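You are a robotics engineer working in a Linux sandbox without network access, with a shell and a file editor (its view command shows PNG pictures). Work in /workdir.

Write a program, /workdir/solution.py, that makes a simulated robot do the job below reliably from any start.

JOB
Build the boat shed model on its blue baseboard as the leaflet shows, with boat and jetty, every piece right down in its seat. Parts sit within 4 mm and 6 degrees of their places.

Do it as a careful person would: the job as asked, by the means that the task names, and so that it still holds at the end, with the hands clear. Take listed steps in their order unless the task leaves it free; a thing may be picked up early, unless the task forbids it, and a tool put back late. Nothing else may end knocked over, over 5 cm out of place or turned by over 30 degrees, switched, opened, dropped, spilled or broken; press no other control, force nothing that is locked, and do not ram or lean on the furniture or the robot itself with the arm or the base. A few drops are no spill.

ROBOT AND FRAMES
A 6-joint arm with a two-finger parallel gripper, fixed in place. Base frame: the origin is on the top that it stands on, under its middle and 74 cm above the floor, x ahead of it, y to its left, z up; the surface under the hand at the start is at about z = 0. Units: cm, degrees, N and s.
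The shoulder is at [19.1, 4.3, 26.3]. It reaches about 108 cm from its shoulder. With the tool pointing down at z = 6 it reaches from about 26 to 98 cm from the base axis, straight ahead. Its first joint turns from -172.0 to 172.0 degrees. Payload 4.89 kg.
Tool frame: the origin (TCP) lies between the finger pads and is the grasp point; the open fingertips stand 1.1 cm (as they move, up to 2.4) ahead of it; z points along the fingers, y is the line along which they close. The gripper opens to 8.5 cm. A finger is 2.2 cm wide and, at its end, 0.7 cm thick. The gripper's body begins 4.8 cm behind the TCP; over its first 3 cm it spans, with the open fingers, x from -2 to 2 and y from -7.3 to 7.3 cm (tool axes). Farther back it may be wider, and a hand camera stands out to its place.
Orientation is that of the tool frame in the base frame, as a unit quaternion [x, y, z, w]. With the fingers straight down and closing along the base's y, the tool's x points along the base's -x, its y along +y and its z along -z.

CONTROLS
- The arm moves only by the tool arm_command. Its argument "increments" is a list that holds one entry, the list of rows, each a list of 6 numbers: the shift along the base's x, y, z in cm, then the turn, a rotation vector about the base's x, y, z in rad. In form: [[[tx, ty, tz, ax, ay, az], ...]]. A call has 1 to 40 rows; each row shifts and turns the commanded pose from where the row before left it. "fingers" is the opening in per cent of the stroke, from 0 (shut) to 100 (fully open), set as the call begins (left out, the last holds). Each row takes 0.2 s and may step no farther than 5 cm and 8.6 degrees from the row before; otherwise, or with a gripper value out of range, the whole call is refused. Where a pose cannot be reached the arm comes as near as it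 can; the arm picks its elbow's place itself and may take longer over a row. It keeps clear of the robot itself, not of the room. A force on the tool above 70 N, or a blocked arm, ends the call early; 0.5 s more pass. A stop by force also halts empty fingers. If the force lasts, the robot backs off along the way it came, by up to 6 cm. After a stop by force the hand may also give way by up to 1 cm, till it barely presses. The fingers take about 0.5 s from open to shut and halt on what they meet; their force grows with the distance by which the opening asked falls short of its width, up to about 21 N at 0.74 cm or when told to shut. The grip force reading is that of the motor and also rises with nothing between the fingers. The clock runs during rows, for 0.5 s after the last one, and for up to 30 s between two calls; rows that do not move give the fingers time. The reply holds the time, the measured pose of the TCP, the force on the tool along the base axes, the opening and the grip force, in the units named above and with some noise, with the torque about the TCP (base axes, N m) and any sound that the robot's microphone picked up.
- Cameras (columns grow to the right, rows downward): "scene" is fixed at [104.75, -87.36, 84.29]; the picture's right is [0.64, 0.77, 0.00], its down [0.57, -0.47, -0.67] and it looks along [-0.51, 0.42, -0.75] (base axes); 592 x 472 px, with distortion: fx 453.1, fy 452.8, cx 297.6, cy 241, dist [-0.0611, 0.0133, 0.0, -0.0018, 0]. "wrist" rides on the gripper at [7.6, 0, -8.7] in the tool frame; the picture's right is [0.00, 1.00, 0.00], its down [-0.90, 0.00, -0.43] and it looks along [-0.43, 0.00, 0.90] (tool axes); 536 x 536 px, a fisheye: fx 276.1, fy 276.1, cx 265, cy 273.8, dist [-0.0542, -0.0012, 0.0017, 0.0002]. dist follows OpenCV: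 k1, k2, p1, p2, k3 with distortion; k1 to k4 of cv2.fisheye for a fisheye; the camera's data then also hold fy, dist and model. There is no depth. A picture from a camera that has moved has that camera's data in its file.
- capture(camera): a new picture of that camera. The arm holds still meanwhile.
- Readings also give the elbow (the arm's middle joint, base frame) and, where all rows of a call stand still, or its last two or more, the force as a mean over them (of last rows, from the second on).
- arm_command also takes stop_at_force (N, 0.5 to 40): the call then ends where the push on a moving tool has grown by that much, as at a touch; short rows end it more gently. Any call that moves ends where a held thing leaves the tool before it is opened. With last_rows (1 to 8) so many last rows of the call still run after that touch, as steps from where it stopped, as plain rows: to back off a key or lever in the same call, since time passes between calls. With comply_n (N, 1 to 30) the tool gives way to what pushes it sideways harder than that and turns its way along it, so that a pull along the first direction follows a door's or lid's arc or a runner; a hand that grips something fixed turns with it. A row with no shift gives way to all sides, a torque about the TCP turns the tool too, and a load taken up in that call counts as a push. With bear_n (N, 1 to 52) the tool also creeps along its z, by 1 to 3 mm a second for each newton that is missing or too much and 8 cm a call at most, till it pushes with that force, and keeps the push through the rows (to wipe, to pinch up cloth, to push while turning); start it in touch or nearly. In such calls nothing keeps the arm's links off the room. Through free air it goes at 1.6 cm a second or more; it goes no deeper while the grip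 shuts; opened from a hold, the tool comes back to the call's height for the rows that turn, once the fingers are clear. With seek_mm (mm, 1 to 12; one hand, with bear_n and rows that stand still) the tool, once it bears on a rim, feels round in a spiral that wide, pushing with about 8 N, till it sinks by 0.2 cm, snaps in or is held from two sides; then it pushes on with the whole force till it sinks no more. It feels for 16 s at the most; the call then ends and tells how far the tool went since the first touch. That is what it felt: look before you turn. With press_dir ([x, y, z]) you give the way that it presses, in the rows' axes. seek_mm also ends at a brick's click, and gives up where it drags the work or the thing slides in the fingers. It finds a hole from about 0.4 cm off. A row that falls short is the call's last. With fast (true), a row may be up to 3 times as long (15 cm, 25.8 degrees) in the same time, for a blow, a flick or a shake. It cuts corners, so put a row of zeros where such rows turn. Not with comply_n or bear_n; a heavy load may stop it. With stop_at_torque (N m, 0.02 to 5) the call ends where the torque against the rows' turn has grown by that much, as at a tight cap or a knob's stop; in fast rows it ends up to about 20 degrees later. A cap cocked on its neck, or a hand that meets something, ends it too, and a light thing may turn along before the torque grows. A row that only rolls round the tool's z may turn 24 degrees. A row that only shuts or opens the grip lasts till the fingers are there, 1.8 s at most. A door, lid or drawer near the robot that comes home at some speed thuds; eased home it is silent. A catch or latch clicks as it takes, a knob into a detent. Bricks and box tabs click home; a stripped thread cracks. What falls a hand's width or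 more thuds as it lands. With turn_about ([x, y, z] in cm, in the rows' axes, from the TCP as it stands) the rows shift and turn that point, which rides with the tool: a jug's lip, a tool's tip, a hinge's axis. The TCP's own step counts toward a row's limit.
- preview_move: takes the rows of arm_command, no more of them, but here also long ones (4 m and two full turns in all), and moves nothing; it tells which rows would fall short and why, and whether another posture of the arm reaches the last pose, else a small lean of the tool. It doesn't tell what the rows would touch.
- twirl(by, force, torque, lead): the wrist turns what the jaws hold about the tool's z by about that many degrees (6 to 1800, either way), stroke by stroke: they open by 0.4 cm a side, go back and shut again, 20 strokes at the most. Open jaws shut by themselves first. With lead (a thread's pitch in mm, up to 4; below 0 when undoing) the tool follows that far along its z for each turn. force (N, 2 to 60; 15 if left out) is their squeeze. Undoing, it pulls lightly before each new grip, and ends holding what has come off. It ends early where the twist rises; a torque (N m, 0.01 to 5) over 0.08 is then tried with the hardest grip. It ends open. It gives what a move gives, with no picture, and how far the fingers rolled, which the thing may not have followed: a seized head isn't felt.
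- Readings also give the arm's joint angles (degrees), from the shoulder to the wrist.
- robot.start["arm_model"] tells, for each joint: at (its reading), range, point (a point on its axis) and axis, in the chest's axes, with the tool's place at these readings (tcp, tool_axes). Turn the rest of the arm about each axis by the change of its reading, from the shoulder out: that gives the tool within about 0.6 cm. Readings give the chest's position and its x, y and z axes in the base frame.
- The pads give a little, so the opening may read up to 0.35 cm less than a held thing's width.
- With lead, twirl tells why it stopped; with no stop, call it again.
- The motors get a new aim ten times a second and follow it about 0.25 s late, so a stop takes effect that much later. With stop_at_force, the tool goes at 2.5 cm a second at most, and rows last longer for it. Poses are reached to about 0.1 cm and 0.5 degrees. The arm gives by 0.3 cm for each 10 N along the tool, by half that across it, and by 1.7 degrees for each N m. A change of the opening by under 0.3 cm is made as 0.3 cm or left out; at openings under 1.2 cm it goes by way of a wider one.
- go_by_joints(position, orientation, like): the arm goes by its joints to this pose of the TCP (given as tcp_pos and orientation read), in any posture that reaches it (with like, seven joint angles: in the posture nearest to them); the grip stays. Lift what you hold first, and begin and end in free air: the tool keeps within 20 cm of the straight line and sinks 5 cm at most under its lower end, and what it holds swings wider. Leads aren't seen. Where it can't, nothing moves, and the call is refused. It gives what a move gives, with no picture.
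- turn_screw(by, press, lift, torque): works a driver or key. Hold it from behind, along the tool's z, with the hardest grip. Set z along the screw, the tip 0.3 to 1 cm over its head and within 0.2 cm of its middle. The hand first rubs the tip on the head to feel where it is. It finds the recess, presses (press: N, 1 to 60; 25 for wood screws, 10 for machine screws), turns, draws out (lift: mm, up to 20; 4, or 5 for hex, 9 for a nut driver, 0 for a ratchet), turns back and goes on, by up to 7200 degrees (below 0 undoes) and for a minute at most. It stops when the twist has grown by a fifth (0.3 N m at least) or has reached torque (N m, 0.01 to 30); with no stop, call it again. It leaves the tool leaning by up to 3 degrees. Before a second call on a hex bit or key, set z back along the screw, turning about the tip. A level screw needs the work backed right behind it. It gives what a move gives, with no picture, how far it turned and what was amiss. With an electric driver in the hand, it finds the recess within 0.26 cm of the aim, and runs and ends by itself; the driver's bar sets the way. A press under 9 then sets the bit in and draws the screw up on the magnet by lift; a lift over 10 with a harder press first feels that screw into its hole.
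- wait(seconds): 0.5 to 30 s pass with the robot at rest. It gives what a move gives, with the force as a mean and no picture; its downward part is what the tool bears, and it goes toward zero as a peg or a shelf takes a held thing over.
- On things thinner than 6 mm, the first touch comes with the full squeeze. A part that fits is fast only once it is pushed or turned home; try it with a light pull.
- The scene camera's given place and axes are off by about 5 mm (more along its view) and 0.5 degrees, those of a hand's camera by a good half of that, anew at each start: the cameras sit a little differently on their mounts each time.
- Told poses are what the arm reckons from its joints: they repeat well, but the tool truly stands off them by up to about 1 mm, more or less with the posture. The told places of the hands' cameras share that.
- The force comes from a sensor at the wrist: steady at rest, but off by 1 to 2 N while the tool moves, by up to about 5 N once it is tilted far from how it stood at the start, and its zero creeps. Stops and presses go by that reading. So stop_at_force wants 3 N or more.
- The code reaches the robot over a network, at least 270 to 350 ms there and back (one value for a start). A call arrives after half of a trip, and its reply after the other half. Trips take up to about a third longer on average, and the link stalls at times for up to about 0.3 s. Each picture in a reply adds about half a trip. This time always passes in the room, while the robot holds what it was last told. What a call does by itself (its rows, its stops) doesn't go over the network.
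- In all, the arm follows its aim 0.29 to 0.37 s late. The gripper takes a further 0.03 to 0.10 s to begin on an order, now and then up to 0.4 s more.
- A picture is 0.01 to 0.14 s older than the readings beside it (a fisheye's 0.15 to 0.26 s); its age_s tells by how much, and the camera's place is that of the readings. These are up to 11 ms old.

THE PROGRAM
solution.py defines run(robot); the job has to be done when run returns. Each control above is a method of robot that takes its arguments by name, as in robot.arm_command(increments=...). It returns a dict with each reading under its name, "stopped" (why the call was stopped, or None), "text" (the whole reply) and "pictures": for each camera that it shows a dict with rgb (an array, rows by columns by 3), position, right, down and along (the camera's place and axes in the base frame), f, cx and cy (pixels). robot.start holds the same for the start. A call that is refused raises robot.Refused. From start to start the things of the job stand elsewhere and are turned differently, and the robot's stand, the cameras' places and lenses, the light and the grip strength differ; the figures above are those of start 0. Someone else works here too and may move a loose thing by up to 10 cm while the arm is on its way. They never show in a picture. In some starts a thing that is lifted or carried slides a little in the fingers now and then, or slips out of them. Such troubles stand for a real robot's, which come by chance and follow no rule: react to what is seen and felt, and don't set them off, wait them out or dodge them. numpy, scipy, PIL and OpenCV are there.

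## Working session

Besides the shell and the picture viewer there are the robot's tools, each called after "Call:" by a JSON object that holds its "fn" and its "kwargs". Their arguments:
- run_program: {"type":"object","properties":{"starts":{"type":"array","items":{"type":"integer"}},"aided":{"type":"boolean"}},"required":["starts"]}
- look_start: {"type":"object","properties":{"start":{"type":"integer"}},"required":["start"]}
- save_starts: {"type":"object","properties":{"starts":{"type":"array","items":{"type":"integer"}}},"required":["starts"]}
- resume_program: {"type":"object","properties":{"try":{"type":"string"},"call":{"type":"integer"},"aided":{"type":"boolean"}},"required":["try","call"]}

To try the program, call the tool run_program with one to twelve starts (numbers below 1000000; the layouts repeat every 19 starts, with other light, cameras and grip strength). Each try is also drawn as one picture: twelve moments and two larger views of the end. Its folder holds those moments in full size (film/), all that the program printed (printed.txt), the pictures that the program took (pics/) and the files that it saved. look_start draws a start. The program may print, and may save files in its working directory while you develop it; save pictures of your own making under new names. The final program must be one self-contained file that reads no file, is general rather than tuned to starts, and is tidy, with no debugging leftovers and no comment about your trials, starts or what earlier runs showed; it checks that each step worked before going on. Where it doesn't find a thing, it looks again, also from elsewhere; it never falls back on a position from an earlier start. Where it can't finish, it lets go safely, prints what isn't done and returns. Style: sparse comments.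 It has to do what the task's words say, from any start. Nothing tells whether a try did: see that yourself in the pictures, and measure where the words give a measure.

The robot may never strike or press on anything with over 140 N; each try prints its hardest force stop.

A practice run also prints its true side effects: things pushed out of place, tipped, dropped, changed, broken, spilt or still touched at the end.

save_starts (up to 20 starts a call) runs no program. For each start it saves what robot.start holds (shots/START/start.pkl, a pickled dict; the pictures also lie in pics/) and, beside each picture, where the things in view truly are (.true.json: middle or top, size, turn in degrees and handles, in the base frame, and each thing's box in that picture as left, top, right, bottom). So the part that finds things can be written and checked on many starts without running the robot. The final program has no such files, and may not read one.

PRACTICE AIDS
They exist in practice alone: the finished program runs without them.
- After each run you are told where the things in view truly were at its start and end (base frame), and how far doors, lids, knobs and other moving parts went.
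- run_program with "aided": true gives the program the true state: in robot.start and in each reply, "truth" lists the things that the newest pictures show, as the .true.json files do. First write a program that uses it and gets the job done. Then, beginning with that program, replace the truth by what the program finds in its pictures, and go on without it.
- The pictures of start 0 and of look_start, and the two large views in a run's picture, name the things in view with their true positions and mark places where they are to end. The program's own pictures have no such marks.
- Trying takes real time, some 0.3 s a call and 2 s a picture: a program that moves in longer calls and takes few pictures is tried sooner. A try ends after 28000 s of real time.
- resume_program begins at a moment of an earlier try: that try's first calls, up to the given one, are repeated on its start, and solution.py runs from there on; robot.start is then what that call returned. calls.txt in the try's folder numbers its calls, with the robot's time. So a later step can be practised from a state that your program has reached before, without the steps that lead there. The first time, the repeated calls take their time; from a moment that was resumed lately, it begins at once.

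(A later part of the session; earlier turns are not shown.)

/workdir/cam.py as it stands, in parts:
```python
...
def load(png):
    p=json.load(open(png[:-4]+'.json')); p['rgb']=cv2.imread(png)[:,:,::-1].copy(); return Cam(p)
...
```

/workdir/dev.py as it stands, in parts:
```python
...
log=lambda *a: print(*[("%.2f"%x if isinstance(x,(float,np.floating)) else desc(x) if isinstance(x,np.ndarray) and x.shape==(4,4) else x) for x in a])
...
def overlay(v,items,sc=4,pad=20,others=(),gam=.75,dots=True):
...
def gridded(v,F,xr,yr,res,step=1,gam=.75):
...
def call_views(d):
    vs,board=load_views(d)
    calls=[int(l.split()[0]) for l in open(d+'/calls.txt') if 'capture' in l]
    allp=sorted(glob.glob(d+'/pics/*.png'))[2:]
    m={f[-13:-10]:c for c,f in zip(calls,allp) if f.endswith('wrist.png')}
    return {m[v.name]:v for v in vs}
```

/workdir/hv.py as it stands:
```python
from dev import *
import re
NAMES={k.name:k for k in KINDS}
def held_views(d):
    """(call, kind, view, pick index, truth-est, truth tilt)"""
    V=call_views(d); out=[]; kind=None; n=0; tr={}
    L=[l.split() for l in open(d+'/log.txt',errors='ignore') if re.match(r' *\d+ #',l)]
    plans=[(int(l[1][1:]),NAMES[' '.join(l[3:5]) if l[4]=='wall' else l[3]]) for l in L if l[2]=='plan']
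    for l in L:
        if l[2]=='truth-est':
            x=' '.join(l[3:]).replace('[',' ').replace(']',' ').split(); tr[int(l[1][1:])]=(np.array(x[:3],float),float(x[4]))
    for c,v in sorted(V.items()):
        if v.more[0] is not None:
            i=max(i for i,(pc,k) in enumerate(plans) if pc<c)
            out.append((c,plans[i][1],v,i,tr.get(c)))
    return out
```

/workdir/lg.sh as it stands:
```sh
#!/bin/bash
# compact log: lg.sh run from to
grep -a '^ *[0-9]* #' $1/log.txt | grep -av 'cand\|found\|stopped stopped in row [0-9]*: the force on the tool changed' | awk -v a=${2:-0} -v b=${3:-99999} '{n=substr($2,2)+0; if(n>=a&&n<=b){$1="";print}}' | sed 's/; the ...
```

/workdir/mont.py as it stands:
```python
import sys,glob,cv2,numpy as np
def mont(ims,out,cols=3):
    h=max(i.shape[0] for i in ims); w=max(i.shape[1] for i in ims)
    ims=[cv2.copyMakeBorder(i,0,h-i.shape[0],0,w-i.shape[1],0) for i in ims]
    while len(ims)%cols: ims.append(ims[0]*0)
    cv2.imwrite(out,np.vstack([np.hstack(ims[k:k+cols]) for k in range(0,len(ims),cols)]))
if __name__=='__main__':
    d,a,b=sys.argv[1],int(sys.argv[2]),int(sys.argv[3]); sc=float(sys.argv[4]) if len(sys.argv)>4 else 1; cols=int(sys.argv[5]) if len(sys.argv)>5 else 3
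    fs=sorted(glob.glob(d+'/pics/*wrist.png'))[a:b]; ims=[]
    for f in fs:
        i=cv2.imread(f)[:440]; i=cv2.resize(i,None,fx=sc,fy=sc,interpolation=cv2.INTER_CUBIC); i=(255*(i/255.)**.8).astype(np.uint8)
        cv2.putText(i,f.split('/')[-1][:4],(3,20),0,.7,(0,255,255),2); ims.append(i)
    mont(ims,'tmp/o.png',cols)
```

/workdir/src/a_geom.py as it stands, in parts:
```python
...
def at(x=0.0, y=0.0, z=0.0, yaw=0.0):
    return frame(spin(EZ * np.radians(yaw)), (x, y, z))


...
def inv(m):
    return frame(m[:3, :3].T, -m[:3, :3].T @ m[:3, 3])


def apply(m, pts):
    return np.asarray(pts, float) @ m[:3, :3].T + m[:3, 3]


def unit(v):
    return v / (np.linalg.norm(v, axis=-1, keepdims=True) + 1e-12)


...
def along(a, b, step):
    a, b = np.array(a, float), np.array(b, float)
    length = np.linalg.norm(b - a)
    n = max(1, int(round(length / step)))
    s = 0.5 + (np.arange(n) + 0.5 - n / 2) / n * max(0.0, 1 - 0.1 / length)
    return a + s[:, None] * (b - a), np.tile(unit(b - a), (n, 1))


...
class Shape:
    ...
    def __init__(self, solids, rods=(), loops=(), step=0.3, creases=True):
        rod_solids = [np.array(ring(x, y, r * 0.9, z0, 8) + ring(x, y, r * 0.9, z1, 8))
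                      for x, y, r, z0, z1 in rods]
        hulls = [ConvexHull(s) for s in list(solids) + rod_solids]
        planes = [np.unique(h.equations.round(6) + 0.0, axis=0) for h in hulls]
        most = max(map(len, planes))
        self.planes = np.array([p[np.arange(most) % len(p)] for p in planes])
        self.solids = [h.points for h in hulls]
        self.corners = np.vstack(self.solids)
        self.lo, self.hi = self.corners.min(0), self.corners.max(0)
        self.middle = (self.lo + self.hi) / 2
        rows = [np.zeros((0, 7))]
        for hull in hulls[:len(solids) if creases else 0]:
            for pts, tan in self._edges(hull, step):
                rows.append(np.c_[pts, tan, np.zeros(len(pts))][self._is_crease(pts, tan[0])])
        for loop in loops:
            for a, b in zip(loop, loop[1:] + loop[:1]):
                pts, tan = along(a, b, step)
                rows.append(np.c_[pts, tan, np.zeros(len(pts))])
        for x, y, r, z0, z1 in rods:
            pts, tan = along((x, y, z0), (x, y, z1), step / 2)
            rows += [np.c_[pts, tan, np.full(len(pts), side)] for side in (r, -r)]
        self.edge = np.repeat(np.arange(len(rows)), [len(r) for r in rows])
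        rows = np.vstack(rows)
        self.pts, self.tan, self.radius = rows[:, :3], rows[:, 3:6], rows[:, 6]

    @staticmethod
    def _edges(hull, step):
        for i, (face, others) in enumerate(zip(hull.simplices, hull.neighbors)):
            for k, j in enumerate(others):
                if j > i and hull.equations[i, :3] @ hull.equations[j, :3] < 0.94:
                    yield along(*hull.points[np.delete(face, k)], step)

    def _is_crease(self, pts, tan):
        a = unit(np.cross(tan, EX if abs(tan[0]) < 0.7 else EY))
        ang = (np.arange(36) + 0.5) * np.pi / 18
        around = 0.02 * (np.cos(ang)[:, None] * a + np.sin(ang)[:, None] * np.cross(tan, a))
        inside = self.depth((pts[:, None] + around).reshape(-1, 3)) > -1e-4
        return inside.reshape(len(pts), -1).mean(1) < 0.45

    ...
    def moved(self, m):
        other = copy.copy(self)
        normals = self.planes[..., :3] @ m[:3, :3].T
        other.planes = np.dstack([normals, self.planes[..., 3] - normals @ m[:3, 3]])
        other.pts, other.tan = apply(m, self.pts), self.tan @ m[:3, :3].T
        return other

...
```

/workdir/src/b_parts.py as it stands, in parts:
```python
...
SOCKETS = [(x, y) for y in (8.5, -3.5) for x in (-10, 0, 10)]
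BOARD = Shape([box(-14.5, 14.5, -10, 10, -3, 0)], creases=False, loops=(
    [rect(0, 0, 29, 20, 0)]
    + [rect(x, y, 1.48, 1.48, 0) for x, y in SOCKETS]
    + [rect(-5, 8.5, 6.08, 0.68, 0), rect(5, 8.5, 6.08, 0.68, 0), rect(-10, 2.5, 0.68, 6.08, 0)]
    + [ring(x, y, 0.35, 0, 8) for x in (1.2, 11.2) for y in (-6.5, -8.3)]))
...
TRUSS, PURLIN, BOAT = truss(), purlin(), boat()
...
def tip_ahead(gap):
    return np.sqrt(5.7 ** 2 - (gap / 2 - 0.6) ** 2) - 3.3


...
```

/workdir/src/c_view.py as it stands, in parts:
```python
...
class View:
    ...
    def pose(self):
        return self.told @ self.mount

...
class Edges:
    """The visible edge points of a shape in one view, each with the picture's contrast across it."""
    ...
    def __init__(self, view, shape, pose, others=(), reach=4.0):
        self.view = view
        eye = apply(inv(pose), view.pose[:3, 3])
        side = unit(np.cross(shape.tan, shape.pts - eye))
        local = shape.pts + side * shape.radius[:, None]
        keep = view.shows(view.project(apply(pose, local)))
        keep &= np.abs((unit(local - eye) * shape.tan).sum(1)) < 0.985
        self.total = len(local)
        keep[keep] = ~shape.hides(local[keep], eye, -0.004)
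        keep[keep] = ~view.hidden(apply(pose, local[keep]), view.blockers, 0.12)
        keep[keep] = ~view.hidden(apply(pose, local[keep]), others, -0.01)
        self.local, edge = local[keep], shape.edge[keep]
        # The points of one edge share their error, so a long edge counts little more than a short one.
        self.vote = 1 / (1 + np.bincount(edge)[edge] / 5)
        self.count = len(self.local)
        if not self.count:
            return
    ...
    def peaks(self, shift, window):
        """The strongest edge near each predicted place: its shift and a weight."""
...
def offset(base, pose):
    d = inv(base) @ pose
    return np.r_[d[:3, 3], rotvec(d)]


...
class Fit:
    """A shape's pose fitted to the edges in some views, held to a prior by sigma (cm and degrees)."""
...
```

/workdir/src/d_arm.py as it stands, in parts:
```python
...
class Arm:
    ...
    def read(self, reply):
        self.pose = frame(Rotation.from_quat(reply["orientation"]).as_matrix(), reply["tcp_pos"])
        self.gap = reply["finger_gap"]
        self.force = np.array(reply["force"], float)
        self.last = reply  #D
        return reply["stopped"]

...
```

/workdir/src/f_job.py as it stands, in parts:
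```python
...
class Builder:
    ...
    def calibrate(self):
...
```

```bash
cd /workdir && cat > t24.py <<'E'
from dev import *
d='runs/015_start21'; V=call_views(d); cs=sorted(V)
views=[V[c] for c in (28,31,35,38,41)]
f=Fit(views,BOAT,at(59.2,-82.4,0,290),(1,1,.05,.2,.2,10),(),(.8,.8,0,0,0,12))
ims=[overlay(v,[(BOAT,f.pose)],450) for v in views]
ims.append(gridded(V[41],f.pose@at(z=1.7),(-7,7),(-3,3),.03))
d='runs/015_start20'; V=call_views(d)
os.system("grep -a 'boat' runs/015_start20/log.txt | head")
mont(ims,'tmp/o.png',3)
E
python3 t24.py
```

```text
  84 #38   cand boat [55.39 -86.77 0.07 | yaw -51.4 tilt -0.2 0.2] 0.91 1477 [0.95 0.95] 0.84
  84 #38 found boat [55.39 -86.77 0.07 | yaw -51.4 tilt -0.2 0.2] 0.91
 196 #102 plan boat ((-2.2, 0, 1.7), np.float64(0.9475873048178647), 180, -15, 0, 0) 6.00 True
 202 #105 refit boat [0.06 -0.03 0.06 | yaw -0.2 tilt -0.1 0.0] 1.00 287 [0.98 1.   0.99 1.   0.97 1.  ] 0.76
```

View /workdir/tmp/o.png

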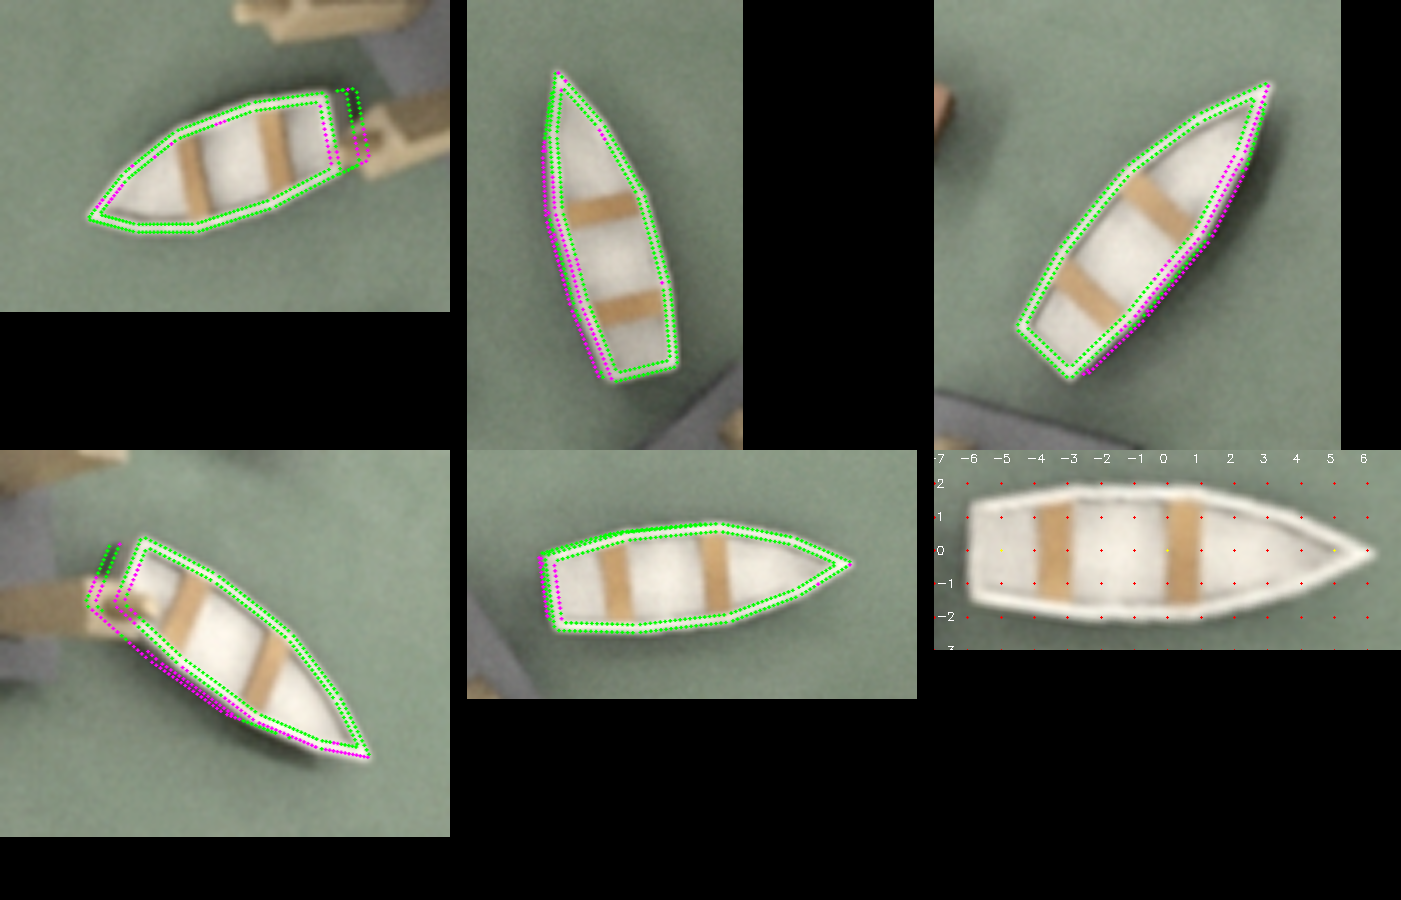

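```bash
cd /workdir && for r in runs/014* runs/015*; do echo $r $(grep -ac truth-est $r/log.txt) $(grep -a 'SLID\|DROP\|slipped' $r/log.txt | awk '{print $2,$3}' | tr '\n' ' '); done; grep -a 'truth-est' runs/015_start22/log.txt | head -30 | cut -c1-100; cat kin.py | head -20; head -c 900 shots/0/pics/000_scene.true.json
```

```text
runs/014_start13 25 #294 TROUBLE #296 DROP #299 DROPVIEW #302 DROPVIEW #305 DROPVIEW
runs/014_start5 52
runs/014_start8 27 #265 TROUBLE #267 DROP #270 DROPVIEW #273 DROPVIEW #276 DROPVIEW
runs/015_start19 55 #478 SLID #524 SLID
runs/015_start20 76 #134 SLID #245 SLID #259 SLID #332 SLID #581 TROUBLE #581 DROP #606 SLID
runs/015_start21 5
runs/015_start22 59 #152 SLID #181 SLID #373 TROUBLE #373 DROP
runs/015_start28 97 #175 SLID #408 SLID #486 TROUBLE #486 DROP
runs/015_start29 131 #71 SLID
runs/015_start31 0
runs/015_start35 30 #72 SLID #310 TROUBLE #310 DROP
 168 #73   truth-est [0.22 0.02 0.08] tilt 0 0.22
 194 #88   truth-est [ 0.09 -0.04  0.18] tilt 0 0.43
 200 #91   truth-est [0.1  0.02 0.1 ] tilt 0 0.08
 219 #97   truth-est [ 0.11 -0.02  0.17] tilt 0 0.17
 244 #109   truth-est [0.03 0.12 0.2 ] tilt 0 5.91
 252 #112   truth-est [0.01 0.08 0.12] tilt 1 0.37
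 277 #127   truth-est [-0.07  0.    0.18] tilt 0 0.18
 282 #130   truth-est [0.04 0.01 0.27] tilt 0 0.15
 289 #133   truth-est [-0.09 -0.06  0.15] tilt 0 0.49
 292 #135   truth-est [-0.03 -0.06  0.16] tilt 0 0.18
 301 #138   truth-est [-0.05  0.08  0.16] tilt 0 0.13
 325 #152   truth-est [0.11 0.03 0.61] tilt 0 0.09
 331 #155   truth-est [0.09 0.07 0.09] tilt 0 0.36
 345 #159   truth-est [ 0.11 -0.05  0.13] tilt 0 0.19
 370 #173   truth-est [ 0.03 -0.05  0.4 ] tilt 0 0.24
 379 #176   truth-est [ 0.01 -0.    0.41] tilt 0 0.13
 395 #181   truth-est [0.02 0.02 0.44] tilt 1 0.23
 400 #183   truth-est [-0.16  0.02  0.35] tilt 1 1.79
 411 #187   truth-est [-0.12  0.03  0.32] tilt 2 0.39
 416 #189   truth-est [-0.17  0.02  0.27] tilt 2 0.23
 422 #192   truth-est [-0.09  0.01  0.33] tilt 2 0.42
 427 #194   truth-est [-0.13  0.01  0.26] tilt 2 0.25
 433 #197   truth-est [-0.13  0.04  0.32] tilt 2 0.38
 437 #199   truth-est [-0.1   0.04  0.25] tilt 2 0.28
 443 #202   truth-est [-0.24  0.04  0.31] tilt 2 0.54
 447 #204   truth-est [-0.12  0.01  0.27] tilt 2 0.31
 455 #208   truth-est [-0.1   0.01  0.26] tilt 2 0.41
 464 #213   truth-est [-0.13  0.05  0.3 ] tilt 2 0.32
 472 #216   truth-est [-0.16 -0.01  0.29] tilt 1 0.30
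 478 #219   truth-est [-0.12  0.03  0.34] tilt 2 0.24
import numpy as np,pickle,json
from scipy.spatial.transform import Rotation as Rot
def truth(i):
    d={}
    for c in ['scene','wrist']:
        for t in json.load(open(f'shots/{i}/pics/000_{c}.true.json'))['things']: d[(t['name'],tuple(t['centre']))]=t
    return list(d.values())
{"time_s": 0.0, "things": [{"name": "boat shed baseboard", "centre": [35.9, -50.8, 1.9], "size": [29.0, 20.0, 3.7], "yaw": 128.0, "tilt": 0, "foot_top_z": [0.0, 3.7], "box": [174, 191, 289, 296]}, {"name": "model post", "centre": [52.6, -75.0, 6.2], "size": [1.4, 1.4, 11.6], "yaw": 135.0, "tilt": 0, "foot_top_z": [0.4, 12.0], "box": [172, 311, 189, 343]}, {"name": "model post", "centre": [49.2, -71.7, 6.2], "size": [1.4, 1.4, 11.6], "yaw": 135.0, "tilt": 0, "foot_top_z": [0.4, 12.0], "box": [178, 290, 194, 323]}, {"name": "model post", "centre": [45.9, -68.4, 6.2], "size": [1.4, 1.4, 11.6], "yaw": 135.0, "tilt": 0, "foot_top_z": [0.4, 12.0], "box": [184, 272, 200, 305]}, {"name": "model post", "centre": [56.0, -71.6, 6.2], "size": [1.4, 1.4, 11.6], "yaw": 135.0, "tilt": 0, "foot_top_z": [0.4, 12.0], "box": [196, 313, 212, 345]}, {"name": "model post", "centre": [52.6, -68.3, 6.2], "size"
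```

```bash
cd /workdir && cp -r src src_bak2 && python3 - <<'E'
import re
p='src/a_geom.py'; s=open(p).read()
s=s.replace('''        rows = [np.zeros((0, 7))]
        for hull in hulls[:len(solids) if creases else 0]:
            for pts, tan in self._edges(hull, step):
                rows.append(np.c_[pts, tan, np.zeros(len(pts))][self._is_crease(pts, tan[0])])
        for loop in loops:
            for a, b in zip(loop, loop[1:] + loop[:1]):
                pts, tan = along(a, b, step)
                rows.append(np.c_[pts, tan, np.zeros(len(pts))])
        for x, y, r, z0, z1 in rods:
            pts, tan = along((x, y, z0), (x, y, z1), step / 2)
            rows += [np.c_[pts, tan, np.full(len(pts), side)] for side in (r, -r)]
        self.edge = np.repeat(np.arange(len(rows)), [len(r) for r in rows])
        rows = np.vstack(rows)
        self.pts, self.tan, self.radius = rows[:, :3], rows[:, 3:6], rows[:, 6]
''','''        rows = [np.zeros((0, 10))]
        for hull in hulls[:len(solids) if creases else 0]:
            for pts, tan in self._edges(hull, step):
                rows.append(np.c_[pts, tan, np.zeros((len(pts), 4))][self._is_crease(pts, tan[0])])
        for loop in loops:
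            face = unit(np.cross(np.subtract(loop[1], loop[0]), np.subtract(loop[2], loop[0])))
            for a, b in zip(loop, loop[1:] + loop[:1]):
                pts, tan = along(a, b, step)
                rows.append(np.c_[pts, tan, np.tile(np.r_[face, 0], (len(pts), 1))])
        for x, y, r, z0, z1 in rods:
            pts, tan = along((x, y, z0), (x, y, z1), step / 2)
            rows += [np.c_[pts, tan, np.tile((0, 0, 0, side), (len(pts), 1))] for side in (r, -r)]
        self.edge = np.repeat(np.arange(len(rows)), [len(r) for r in rows])
        rows = np.vstack(rows)
        self.pts, self.tan, self.face, self.radius = rows[:, :3], rows[:, 3:6], rows[:, 6:9], rows[:, 9]
''')
s=s.replace('''        other.pts, other.tan = apply(m, self.pts), self.tan @ m[:3, :3].T
''','''        other.pts, other.tan, other.face = apply(m, self.pts), self.tan @ m[:3, :3].T, self.face @ m[:3, :3].T
''')
open(p,'w').write(s)
p='src/c_view.py'; s=open(p).read()
s=s.replace('''        keep &= np.abs((unit(local - eye) * shape.tan).sum(1)) < 0.985
        self.total = len(local)
''','''        ray = unit(local - eye)
        keep &= np.abs((ray * shape.tan).sum(1)) < 0.985
        keep &= np.abs((ray * shape.face).sum(1)) >= 0.12 * np.linalg.norm(shape.face, axis=1)
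''')
open(p,'w').write(s)
E
cat > t25.py <<'E'
from hv import *
def fits(k,v,g,w):
    pivot=v.tool@at(z=tip_ahead(w)-1); pose=v.tool@g
    oth=[(BOARD,v.more[1])]
    wide=Fit([v],k.shape,pose,(.05,.08,.5,.15,3,.15),oth,(0,.15,1.0,0,10,0),pivot)
    return wide,offset(pivot,wide.pose@inv(pose)@pivot)*(1,1,1,57,57,57)
for r in sys.argv[1:]:
    d='runs/'+r; G={}; o=''; n=0
    for c,k,v,i,tr in held_views(d):
        if k in (jetty,rowing_boat) and i not in G and abs(v.more[0][1,1])<.9998: continue
        if i not in G: G[i]=v.more[0]; o+='\n%s #%d'%(k.name[:6],c); n=0
        n+=1
        if n>4: continue
        w={'jetty':3.2,'boat':3.8}.get(k.name,1)
        f,a=fits(k,v,G[i],w)
        est=apply(v.tool@v.more[0],k.shape.middle); new=apply(f.pose,k.shape.middle)
        tz=(tr[0]+(est-new)@v.tool[:3,:3]) if tr else np.zeros(3)*np.nan
        o+=' | y%.2f z%.2f p%.1f s%.2f T%.2f,%.2f'%(a[1],a[2],a[4],f.score,tz[0],tz[2])
    print(r,o.replace('0.','.'))
E
python3 t25.py 015_start22 015_start28 015_start29
```

```text
015_start22 
jetty #73 | y.03 z.07 p-.5 s.65 T.15,.02
jetty #88 | y-.05 z.04 p.5 s.84 T.12,.14 | y-.01 z.01 p.4 s.91 T.11,.12 | y-.02 z.03 p.3 s.84 T.10,.15
boat #109 | y.09 z.23 p-1.4 s.54 T.10,-.06 | y.11 z.22 p-1.3 s.54 T.05,-.10
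boat #127 | y-.01 z.01 p.1 s.92 T-.05,.17 | y-.01 z.03 p.3 s.91 T.00,.26 | y-.01 z-.01 p.3 s.92 T-.07,.18 | y-.01 z.01 p.3 s.92 T-.05,.16
door w #152 | y.03 z.55 p-.4 s.88 T.11,.06 | y.07 z.54 p-.3 s.90 T.11,.10 | y.04 z.59 p-.6 s.88 T.13,.08
window #173 | y.01 z.30 p.2 s.84 T.02,.10 | y-.03 z.33 p-.1 s.74 T.10,.09 | y-.01 z.31 p-.1 s.75 T.09,.14 | y-.03 z.32 p-.0 s.76 T.07,.16
window #287 | y-.01 z-.05 p.1 s.74 T.07,.08 | y.02 z.00 p.0 s.70 T.08,.07 | y.00 z-.05 p-.1 s.78 T.07,.12
post #308 | y-.01 z-.11 p-.1 s.97 T.09,-.03 | y.00 z-.05 p-.3 s.73 T.20,-.07 | y.03 z-.06 p-1.0 s.92 T.16,-.00
post #329 | y-.03 z-.11 p-.1 s.97 T.10,-.09 | y.02 z-.09 p.7 s.83 T.03,-.02 | y-.03 z-.07 p.3 s.97 T.10,-.06
post #351 | y-.00 z-.13 p-.5 s.91 T.01,.09 | y.00 z-.13 p-.4 s.98 T.02,.01 | y.00 z-.10 p.0 s.95 T.11,.03
015_start28 
jetty #70 | y-.02 z.23 p.3 s.60 T-.06,-.27 | y-.04 z.24 p.2 s.57 T.02,-.25
jetty #89 | y.02 z.05 p.2 s.83 T.06,.09 | y.03 z.01 p.4 s.85 T.01,.14 | y.04 z-.01 p.3 s.79 T.09,.11
boat #112 | y.03 z-.32 p3.8 s.97 T-.09,.20
boat #127 | y.04 z.05 p.0 s.94 T-.10,.11 | y.06 z.03 p.1 s.95 T-.10,.14 | y.05 z.01 p.1 s.95 T-.15,.10 | y.02 z.01 p.1 s.95 T-.13,.16
door w #152 | y.00 z-.02 p-.2 s.87 T-.01,.02 | y.03 z.03 p-.2 s.86 T.00,.05 | y.02 z.08 p-.6 s.85 T.08,-.02
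window #172 | y.05 z.27 p.1 s.72 T-.03,.05 | y.05 z.33 p.1 s.74 T-.02,.04 | y.05 z.27 p.1 s.75 T.06,.07 | y.04 z.30 p.1 s.76 T.05,.07
window #425 | y.03 z-.03 p.0 s.74 T.01,.09 | y.06 z-.05 p.0 s.70 T.02,.10 | y.06 z-.01 p.0 s.73 T.02,.07
post #445 | y.03 z-.09 p-.7 s.91 T.05,-.04 | y.03 z-.08 p-.9 s.83 T.09,-.06 | y.00 z-.07 p-1.2 s.96 T.12,-.08
post #466 | y.01 z-.10 p-.2 s.99 T.00,.00 | y.03 z-.04 p.8 s.72 T.01,-.03 | y.01 z-.05 p.0 s.77 T.04,-.08
015_start29 
jetty #71 | y-.01 z.29 p-1.0 s.88 T.05,.08 | y-.02 z.31 p-.9 s.91 T.02,.04 | y-.01 z.32 p-.9 s.87 T.00,.06
boat #96 | y.16 z-.34 p3.9 s.38 T-.21,.59 | y-.05 z.92 p-5.5 s.30 T-.14,-.78
boat #114 | y-.03 z.00 p.6 s.91 T-.09,.11 | y-.04 z-.01 p.4 s.90 T-.08,.15 | y-.03 z.01 p.3 s.91 T-.16,.09
door w #134 | y.04 z.06 p-.1 s.86 T.11,-.10 | y.05 z.05 p-.1 s.86 T.02,-.07 | y.04 z.06 p-.3 s.84 T.09,-.07
window #154 | y-.04 z.06 p.4 s.84 T-.01,.01 | y.00 z.08 p.3 s.78 T.01,-.04 | y-.01 z.08 p.1 s.81 T-.02,-.00
window #174 | y.02 z.05 p.1 s.83 T.00,-.03 | y-.02 z.04 p-.1 s.79 T.03,.04 | y-.03 z.15 p1.1 s.80 T-.11,.17 | y-.02 z.17 p-.1 s.82 T-.00,.19
```

```bash
cd /workdir && python3 t25.py 015_start19 015_start20 015_start35 | cut -c1-150
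```

```text
015_start19 
jetty #90 | y-.02 z-.03 p-.2 s.94 T-.00,.08 | y-.02 z.02 p-.0 s.98 T-.02,.08 | y-.04 z-.02 p-.0 s.97 T.01,.10
boat #110 | y.08 z.17 p-.5 s.78 T-.02,-.08 | y.01 z.15 p-.2 s.76 T-.07,-.05
boat #128 | y-.02 z.05 p-.1 s.89 T-.00,.13 | y-.03 z.07 p.1 s.90 T-.02,.09 | y-.01 z.04 p-.0 s.88 T-.11,.11 | y-.04 z.06 p.0 s.88 T.01,.05
door w #158 | y.03 z.02 p-.3 s.82 T.17,.03 | y.03 z.03 p-.2 s.82 T.09,.04 | y.07 z.05 p-.4 s.84 T.12,-.02
window #179 | y-.03 z.01 p.1 s.81 T.01,.02 | y-.00 z.03 p-.0 s.78 T.04,-.03 | y-.02 z.03 p-.0 s.77 T.01,-.01
window #201 | y-.02 z.02 p.1 s.78 T.05,.05 | y.00 z-.00 p.1 s.75 T.03,.02 | y-.02 z-.01 p-.0 s.81 T.06,.06
post #221 | y-.04 z.02 p-.5 s.98 T.09,-.09 | y-.02 z.05 p-1.3 s.85 T.18,-.14 | y-.02 z.09 p-.7 s.94 T.18,-.13
post #241 | y-.06 z-.00 p.1 s.99 T.07,-.16 | y-.04 z.04 p.8 s.76 T.05,-.12 | y-.03 z.00 p.8 s.75 T.05,-.12
post #262 | y-.01 z-.05 p-.1 s.91 T.03,-.06 | y-.03 z.00 p.6 s.84 T.03,-.10 | y-.05 z.03 p.4 s.92 T.07,-.14
post #283 | y.01 z-.04 p-.2 s.87 T.08,-.02 | y.05 z-.04 p-.2 s.84 T.13,-.06 | y.03 z.04 p.7 s.85 T.09,-.13
post #304 | y-.03 z-.01 p-.2 s.95 T.09,-.04 | y-.00 z-.09 p-.3 s.95 T.09,-.05 | y-.04 z.04 p-.2 s.95 T.03,-.14
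post #431 | y-.04 z-.01 p-.4 s.98 T.10,-.08 | y-.04 z-.05 p-.5 s.97 T.03,-.08 | y-.02 z-.04 p-.4 s.95 T.02,-.07 | y-.04 z-.03 p-.4 s.98 T.05,-.11
beam #463 | y-.02 z.01 p.3 s1.00 T.09,.03 | y-.05 z.05 p.1 s1.00 T.06,-.02 | y-.04 z.04 p-5.2 s.84 T.05,-.01 | y-.04 z.03 p-5.0 s.97 T.05,.06
beam #509 | y-.02 z.06 p.3 s1.00 T.03,-.04 | y-.02 z.03 p.2 s1.00 T.06,.07 | y-.03 z.00 p-4.8 s.95 T.03,.01 | y-.00 z.02 p-4.8 s.95 T.03,.02
truss #555 | y.04 z-.03 p-.0 s1.00 T.10,.11 | y.06 z-.02 p.1 s1.00 T.08,.10 | y.02 z-.03 p.1 s1.00 T.08,.01
truss #586 | y.03 z-.01 p.0 s1.00 T.08,.05 | y.03 z-.02 p.0 s1.00 T.10,.06 | y.07 z-.03 p.1 s1.00 T.03,.11
truss #617 | y.03 z-.02 p.1 s.97 Tnan,nan | y.06 z-.03 p.0 s1.00 Tnan,nan | y.04 z-.02 p-.1 s1.00 Tnan,nan
015_start20 
jetty #69 | y-.06 z.20 p-.1 s.39 T-.04,-.14 | y-.07 z.28 p-.8 s.39 T-.04,-.15
jetty #87 | y.04 z.03 p.0 s.89 T.10,.02 | y.07 z.01 p-.1 s.88 T.04,.02 | y.08 z.01 p-.0 s.70 T-.00,.07
boat #112 | y.00 z-.02 p-.1 s.94 T.04,.12 | y-.00 z-.00 p-.1 s.97 T.07,.05 | y.02 z-.03 p-.1 s.96 T.08,.01
door w #134 | y.06 z.06 p-.1 s.84 T-.04,-.06 | y.05 z.03 p-.1 s.84 T-.04,.02 | y.09 z.03 p-.1 s.85 T-.06,-.02 | y.06 z.04 p-.2 s.84 T-.10,-.06
window #238 | y.07 z-.01 p.1 s.76 T.02,.01 | y.06 z-.02 p.0 s.77 T-.03,.06 | y.06 z-.05 p.1 s.74 T.04,.04
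window #259 | y.13 z-.00 p.1 s.73 T.10,-.01 | y.15 z-.00 p.1 s.70 T.06,-.02 | y.07 z-.01 p.2 s.76 T.05,.04
post #283 | y.07 z.02 p-.3 s.94 T.06,-.15 | y.05 z-.05 p.8 s.75 T-.05,-.04 | y.06 z.08 p-.5 s.86 T.16,-.20
post #304 | y.06 z-.05 p-.3 s.91 T.00,-.06 | y.07 z-.03 p.8 s.80 T-.07,-.09 | y.07 z-.05 p.5 s.80 T.02,-.06
post #329 | y.06 z-.10 p-.3 s.94 T.02,-.01 | y.09 z-.06 p-.6 s.97 T.05,-.04 | y.05 z-.08 p-.5 s.96 T.02,-.03 | y.08 z-.07 p-.6 s.97 T.01,-.04
post #365 | y.06 z-.03 p.7 s.93 T-.06,-.16 | y.03 z.03 p2.0 s.84 T-.02,-.16 | y.04 z-.03 p1.2 s.92 T.00,-.13
post #386 | y.09 z-.09 p-.5 s.98 T.06,-.01 | y.07 z-.05 p-.5 s.98 T.06,-.03 | y.07 z-.08 p-1.0 s.98 T.09,-.03
post #407 | y.05 z-.05 p.6 s.93 T.13,-.05 | y.08 z-.10 p.4 s.98 T.07,-.08 | y.07 z-.09 p.1 s.95 T.11,-.06
beam #430 | y.08 z-.04 p-.1 s1.00 T.05,.01 | y.07 z-.03 p-.2 s1.00 T.05,.07 | y.05 z-.07 p-.3 s.80 T-.04,.10
beam #461 | y.08 z.05 p-.0 s1.00 T.03,.05 | y.06 z.04 p-.0 s1.00 T.08,-.00 | y.06 z.04 p.2 s.76 T.06,.04
truss #486 | y.06 z.01 p-.1 s1.00 T-.07,.01 | y.07 z-.01 p-.1 s1.00 T-.05,.08 | y.07 z-.01 p-.1 s1.00 T-.09,.07
truss #513 | y.07 z.02 p.0 s1.00 T-.01,-.00 | y.08 z-.01 p.0 s1.00 T-.03,.08 | y.06 z.01 p.1 s1.00 T-.02,.07
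truss #536 | y.04 z-.01 p.2 s1.00 Tnan,nan | y.07 z-.01 p.2 s.98 Tnan,nan | y.06 z-.02 p.3 s1.00 Tnan,nan
purlin #559 | y.07 z-.12 p-.0 s.99 Tnan,nan | y.06 z-.01 p.9 s.99 Tnan,nan | y.08 z-.01 p.4 s.89 Tnan,nan
purlin #603 | y.04 z-.06 p-.3 s.99 Tnan,nan | y.08 z.04 p-.1 s.99 Tnan,nan | y.06 z-.03 p.8 s.96 Tnan,nan | y.09 z-.01 p1.2 s.97 Tnan,nan
purlin #645 | y.06 z-.05 p.5 s.91 Tnan,nan | y.10 z-.06 p.6 s.90 Tnan,nan | y.06 z-.01 p.5 s.92 Tnan,nan
015_start35 
jetty #69 | y.10 z.22 p-2.7 s.61 T.11,-.24 | y.06 z-.06 p-.4 s.88 T.14,.07
jetty #87 | y.05 z.03 p-.2 s.84 T.15,.05 | y.03 z.02 p-.3 s.85 T.15,-.03 | y.01 z.03 p-.4 s.78 T.12,.03
boat #128 | y.03 z.10 p-.3 s.74 T.05,-.03
boat #143 | y.04 z.02 p-.2 s.91 T-.05,.10 | y.05 z-.01 p-.1 s.93 T-.03,.05 | y.04 z.00 p-.1 s.95 T.02,.09
door w #163 | y.04 z.05 p-.1 s.86 T.10,-.05 | y.04 z.03 p-.2 s.89 T-.01,-.01 | y.08 z.13 p-.8 s.85 T.11,-.11
window #183 | y.04 z-.04 p.3 s.78 T.03,.10 | y.03 z.03 p-.0 s.72 T.14,-.04 | y.07 z.03 p-.1 s.78 T.15,.01
window #203 | y.05 z-.01 p.1 s.78 T.09,.04 | y.05 z.03 p.1 s.70 T.12,.01 | y.05 z.03 p.0 s.76 T.06,.02
post #224 | y.03 z-.04 p-.6 s.94 T.03,-.01 | y.04 z-.02 p.7 s.85 T-.00,-.06 | y.02 z-.01 p-1.1 s.89 T.16,-.04
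post #244 | y.03 z-.09 p-.4 s.91 T.09,-.03 | y.01 z-.02 p1.2 s.75 T-.02,-.13 | y.01 z-.06 p-.0 s.92 T.04,-.06
post #265 | y.03 z-.06 p-.4 s.91 T.10,-.09 | y.01 z-.03 p-.5 s1.00 T.08,-.15 | y.02 z-.01 p-.4 s.98 T.10,-.11
post #289 | y.07 z-.03 p-.4 s.86 T.03,-.07 | y.06 z.07 p.6 s.90 T.04,-.15 | y.05 z.01 p.3 s.91 T-.00,-.14
```

```bash
cd /workdir && ./lg.sh runs/015_start19 455 500 150 | grep -v 'truth-est\|hold'; ./lg.sh runs/015_start19 318 432 130 | grep -v 'truth-est\|hold' | head -50
```

```text
 #456 refit beam [-0.02 0.00 0.04 | yaw 0.0 tilt -0.0 -0.0] 1.00 238 [1. 1. 1. 1. 1. 1.] 0.96
 #459 gripped 1.80 [ 1.4 -0.7 0.1] [0.05 0.04 0.04 | yaw 0.6 tilt 0.0 0.1]
 #463 board [-0.04 -0.01 0.00 | yaw 0.0 tilt -0.1 0.1] 0.92 143 [0.9 0.93 0.95]
 #466 board [0.01 0.02 -0.04 | yaw -0.1 tilt 0.1 0.1] 0.86 134 [0.8 0.93 0.92]
 #475 aimed [-0.01 0.21 2.34 -0.01 -0.07 2.37]
 #476 down 0.00 [-0.07 0.13 1.3 -0.07 -0.15 1.17] [ 1. -0.2 0.5]
 #477 push [-0.05 0.15 1.14 -0.06 -0.13 1.03] [1.1 0.1 0.9]
 #478 SLID
 #478 board [-0.02 -0.03 0.01 | yaw 0.1 tilt -0.0 -0.1] 0.92 116 [0.82 0.99 0.96]
 #478 seated [ 0.03 0.25 2.14 -0.08 -0.16 0.07] [1.1 0.1 0.9]
 #480 board [0.02 0.01 -0.01 | yaw 0.0 tilt 0.0 0.0] 0.88 147 [0.82 0.93 0.93]
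 #489 aimed [-0.01 0.14 2.39 -0.01 -0.09 2.35]
 #491 down 0.00 [-0.06 0.13 0.01 -0.06 -0.05 0.01] [1. 0.2 0.8]
 #492 board [0.01 0.01 0.02 | yaw 0.0 tilt 0.0 -0.0] 0.96 106 [0.99 0.93 0.99]
 #492 seated [-0.06 0.16 -0.02 -0.06 -0.09 -0.03] [1. 0.2 0.8]
 #495 board [-0.01 0.01 0.01 | yaw -0.0 tilt -0.0 -0.0] 0.90 120 [0.88 0.92 0.93]
 #495 after [-0.02 -0.02 -0.05 | yaw -0.3 tilt 0.1 -0.0] 0.85 0.96
 #496 plan beam ((0, 0, 0.25), 0, 0, 0, 0.0, 0.0) 4.00 True
 #499 refit beam [0.01 -0.03 -0.00 | yaw -0.1 tilt 0.0 0.0] 1.00 238 [1. 1. 1. 1. 1. 1.] 0.96
 #421 plan post ((0, 0, 7.2), 0, 0, 0, 0.0, 0.0) 3.60 True
 #424 refit post [0.02 -0.06 0.00 | yaw -2.8 tilt -0.1 0.0] 0.97 189 [0.97 1. 1. 1. 0.98 0.98] 1.00
 #427 gripped 1.40 [ 2. -0.6 0.8] [0.06 -0.05 -0.00 | yaw 0.6 tilt -0.1 0.1]
 #431 board [0.01 0.03 -0.02 | yaw 0.0 tilt -0.0 0.0] 0.97 212 [0.97 0.97 0.99]
```

```bash
cd /workdir && head -20 runs/015_start31/log.txt | cut -c1-150; cat > t26.py <<'E'
from dev import *
for r in sys.argv[1:]:
    d='runs/'+r; V=call_views(d); cs=sorted(V)
    L=pickle.load(open(d+'/log.pkl','rb'))[0]; b0=L[1][3]
    views=[V[c] for c in cs[1:5]]; mount=np.eye(4)
    for v in views: v.mount=mount
    f0=[Fit([v],BOARD,b0,(1,1,.5,.6,.6,2),span=(.8,.8,.5,0,0,1.5)).score for v in views]
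    b,rms=calibrate(views,BOARD,b0,mount)
    f1=[Fit([v],BOARD,b,(.01,.01,.01,.01,.01,.01)).score for v in views]
    print(r,np.round(f0,2),'%.2f'%rms,np.round(f1,2),b[2,3].round(2),offset(np.eye(4),mount)*(1,1,1,57,57,57))
    if r.endswith('31'): mont([overlay(v,[(BOARD,b)],700) for v in views],'tmp/o.png',2)
E
python3 t26.py 015_start31 015_start19 015_start21 015_start22 015_start28 015_start29 015_start35 015_start20
```

```text
   6 #4   board_in [37.19 -51.61 2.89 | yaw 124.1 tilt -0.4 0.1] 1.00 612
  25 #16 calib fits [0.89 0.85 0.65 0.64]
  32 #20   board_in [37.22 -51.64 2.90 | yaw 124.1 tilt -0.3 0.0] 1.00 612
  49 #32 calib fits [0.92 0.86 0.65 0.6 ]
  57 #36   board_in [37.21 -51.63 2.89 | yaw 124.1 tilt -0.3 0.0] 1.00 612
  75 #48 calib fits [0.82 0.83 0.64 0.66]
  82 #52   board_in [37.19 -51.60 2.90 | yaw 124.1 tilt -0.3 0.1] 0.99 612
 102 #64 calib fits [0.9  0.8  0.65 0.63]
 102 #64 Traceback (most recent call last):
  File "solution.py", line 1480, in run
    b.build(); print('ALL DONE')
    ~~~~~~~^^
  File "solution.py", line 1431, in build
    self.calibrate()
    ~~~~~~~~~~~~~~^^
  File "solution.py", line 1080, in calibrate
    raise Failed("the hand's camera could not be aligned on the baseboard")
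<run_path>.Failed: the hand's camera could not be aligned on the baseboard

015_start31 [0.89 0.85 0.65 0.64] 0.37 [0.91 0.84 0.63 0.75] 3.07 [ 0.112 -0.156 -0.268  0.328 -0.165  0.187]
015_start19 [0.95 0.9  0.94 0.92] 0.31 [0.98 0.99 1.   0.94] 3.04 [0.182 0.254 0.378 0.203 0.164 0.037]
015_start21 [0.87 0.84 0.79 0.72] 0.34 [0.94 0.86 0.87 0.75] 3.1 [ 0.127 -0.003  0.051  0.079  0.021  0.084]
015_start22 [0.99 0.95 0.97 0.96] 0.29 [0.99 0.99 0.99 0.97] 3.12 [ 0.044  0.121  0.269 -0.124  0.216 -0.153]
015_start28 [1.   1.   1.   0.99] 0.22 [1.   1.   1.   0.99] 3.05 [0.135 0.093 0.339 0.213 0.209 0.003]
015_start29 [0.98 0.93 0.97 0.94] 0.28 [0.99 0.99 0.99 0.96] 3.01 [ 0.026  0.461  0.098 -0.032  0.053  0.125]
015_start35 [0.98 0.95 0.91 0.92] 0.30 [1.   0.97 0.97 0.95] 3.01 [ 0.053 -0.217  0.071  0.021 -0.031  0.171]
015_start20 [1. 1. 1. 1.] 0.22 [1. 1. 1. 1.] 3.03 [ 0.257  0.091  0.262 -0.118  0.163  0.491]
```

View /workdir/tmp/o.png

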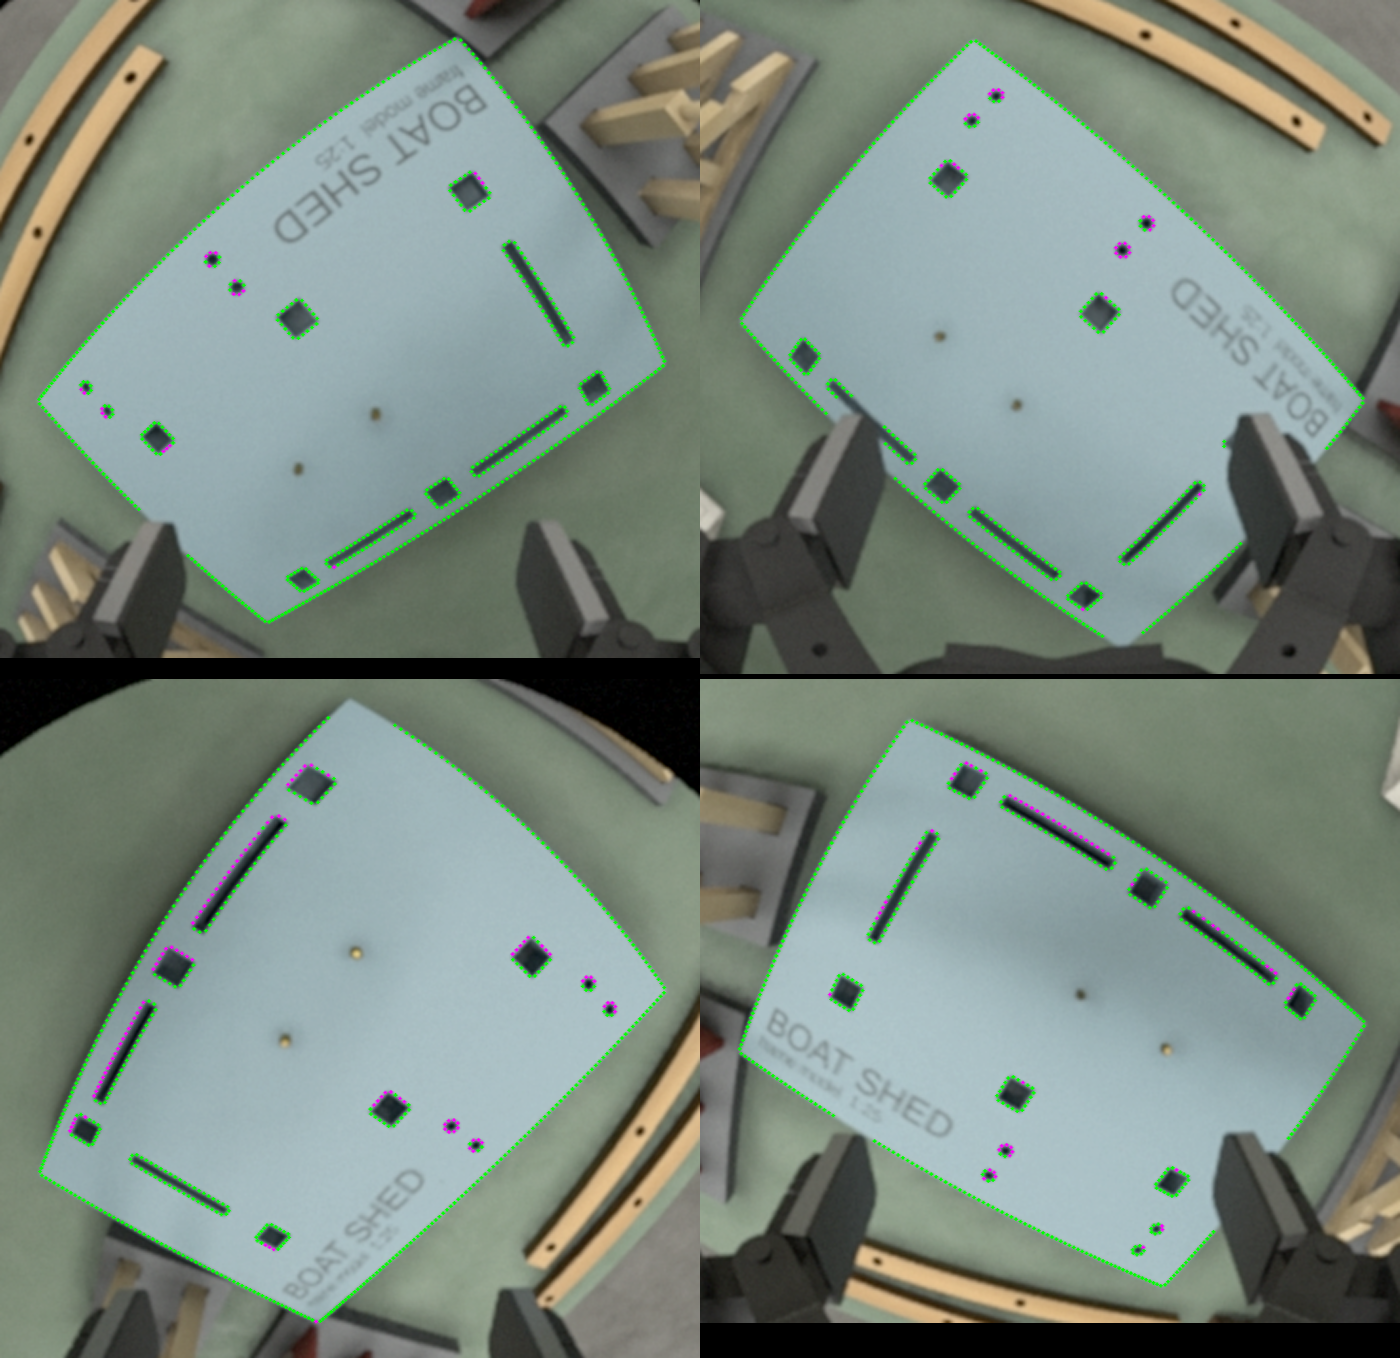

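```bash
cd /workdir && cat > t27.py <<'E'
from dev import *
for r in sys.argv[1:]:
  d='runs/'+r; V=call_views(d); cs=sorted(V)
  L=pickle.load(open(d+'/log.pkl','rb'))[0]; b0=L[1][3]
  views=[V[c] for c in cs[1:5]]; orig=[v.img.copy() for v in views]; o=r[-7:]
  for g in (1,1.6,2.2,2.8):
    mount=np.eye(4)
    for v,im in zip(views,orig): v.mount=mount; v.img=(200*(im/200)**g).astype(np.float32)
    b,rms=calibrate(views,BOARD,b0,mount)
    f1=[Fit([v],BOARD,b,(.01,.01,.01,.01,.01,.01)).score for v in views]
    # signed bias on sockets, slots, outline
    B=[[],[],[]]
    for v in views:
        e=Edges(v,BOARD,b); f,w=e.peaks(np.zeros(e.count),1.8); pts,_,grad=e.rows(b); grad=grad@b[:3,:3]
        for p,ff,ww,gg in zip(e.local,f,w,grad):
            if ww<.3: continue
            cs_=np.array(SOCKETS); k=np.abs(cs_-p[:2]).max(1).argmin(); dd=p[:2]-cs_[k]
            if np.abs(dd).max()<.8: a=np.abs(dd).argmax(); B[0].append(ff/gg[a]*np.sign(dd[a]))
            elif abs(p[0])>14.49 or abs(p[1])>9.99: a=int(abs(p[1])>9.99); B[2].append(ff/gg[a]*np.sign(p[a]))
            elif abs(abs(p[1]-8.5)-.34)<.001: B[1].append(ff/gg[1]*np.sign(p[1]-8.5))
    o+=' | %.2f %.2f z%.2f %s'%(rms,np.mean(f1),b[2,3],' '.join('%.3f'%np.mean(x) for x in B))
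  print(o.replace('0.','.'))
E
python3 t27.py 015_start31 015_start19 015_start21 015_start22 015_start28 015_start29 015_start35 015_start20
```

```text
start31 | .37 .78 z3.07 -.059 -.057 .005 | .23 1.00 z3.04 -.031 -.026 .003 | .13 1.00 z3.03 -.008 -.003 -.004 | .17 1.00 z3.01 .009 .015 -.009
start19 | .31 .98 z3.04 -.046 -.040 .005 | .18 1.00 z3.02 -.024 -.017 .001 | .12 1.00 z3.00 -.007 .000 -.003 | .15 1.00 z2.99 .007 .013 -.007
start21 | .34 .85 z3.10 -.056 -.047 .004 | .21 1.00 z3.07 -.030 -.021 .002 | .13 1.00 z3.05 -.009 -.002 -.003 | .15 1.00 z3.03 .007 .014 -.007
start22 | .29 .99 z3.12 -.043 -.035 .004 | .18 1.00 z3.11 -.023 -.016 .001 | .13 1.00 z3.09 -.007 -.001 -.003 | .15 1.00 z3.08 .005 .010 -.007
start28 | .22 1.00 z3.05 -.034 -.022 .002 | .15 1.00 z3.04 -.019 -.009 -.000 | .13 1.00 z3.03 -.007 .001 -.003 | .14 1.00 z3.02 .001 .009 -.005
start29 | .28 .98 z3.01 -.044 -.037 .003 | .17 1.00 z2.99 -.024 -.017 .000 | .12 1.00 z2.97 -.008 -.002 -.003 | .13 1.00 z2.96 .004 .009 -.006
start35 | .30 .97 z3.01 -.047 -.037 .004 | .18 1.00 z2.99 -.024 -.016 .001 | .12 1.00 z2.98 -.007 .000 -.003 | .15 1.00 z2.97 .006 .013 -.007
start20 | .22 1.00 z3.03 -.031 -.022 .002 | .15 1.00 z3.02 -.017 -.009 -.001 | .13 1.00 z3.01 -.006 .001 -.003 | .14 1.00 z3.00 .002 .009 -.005
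```

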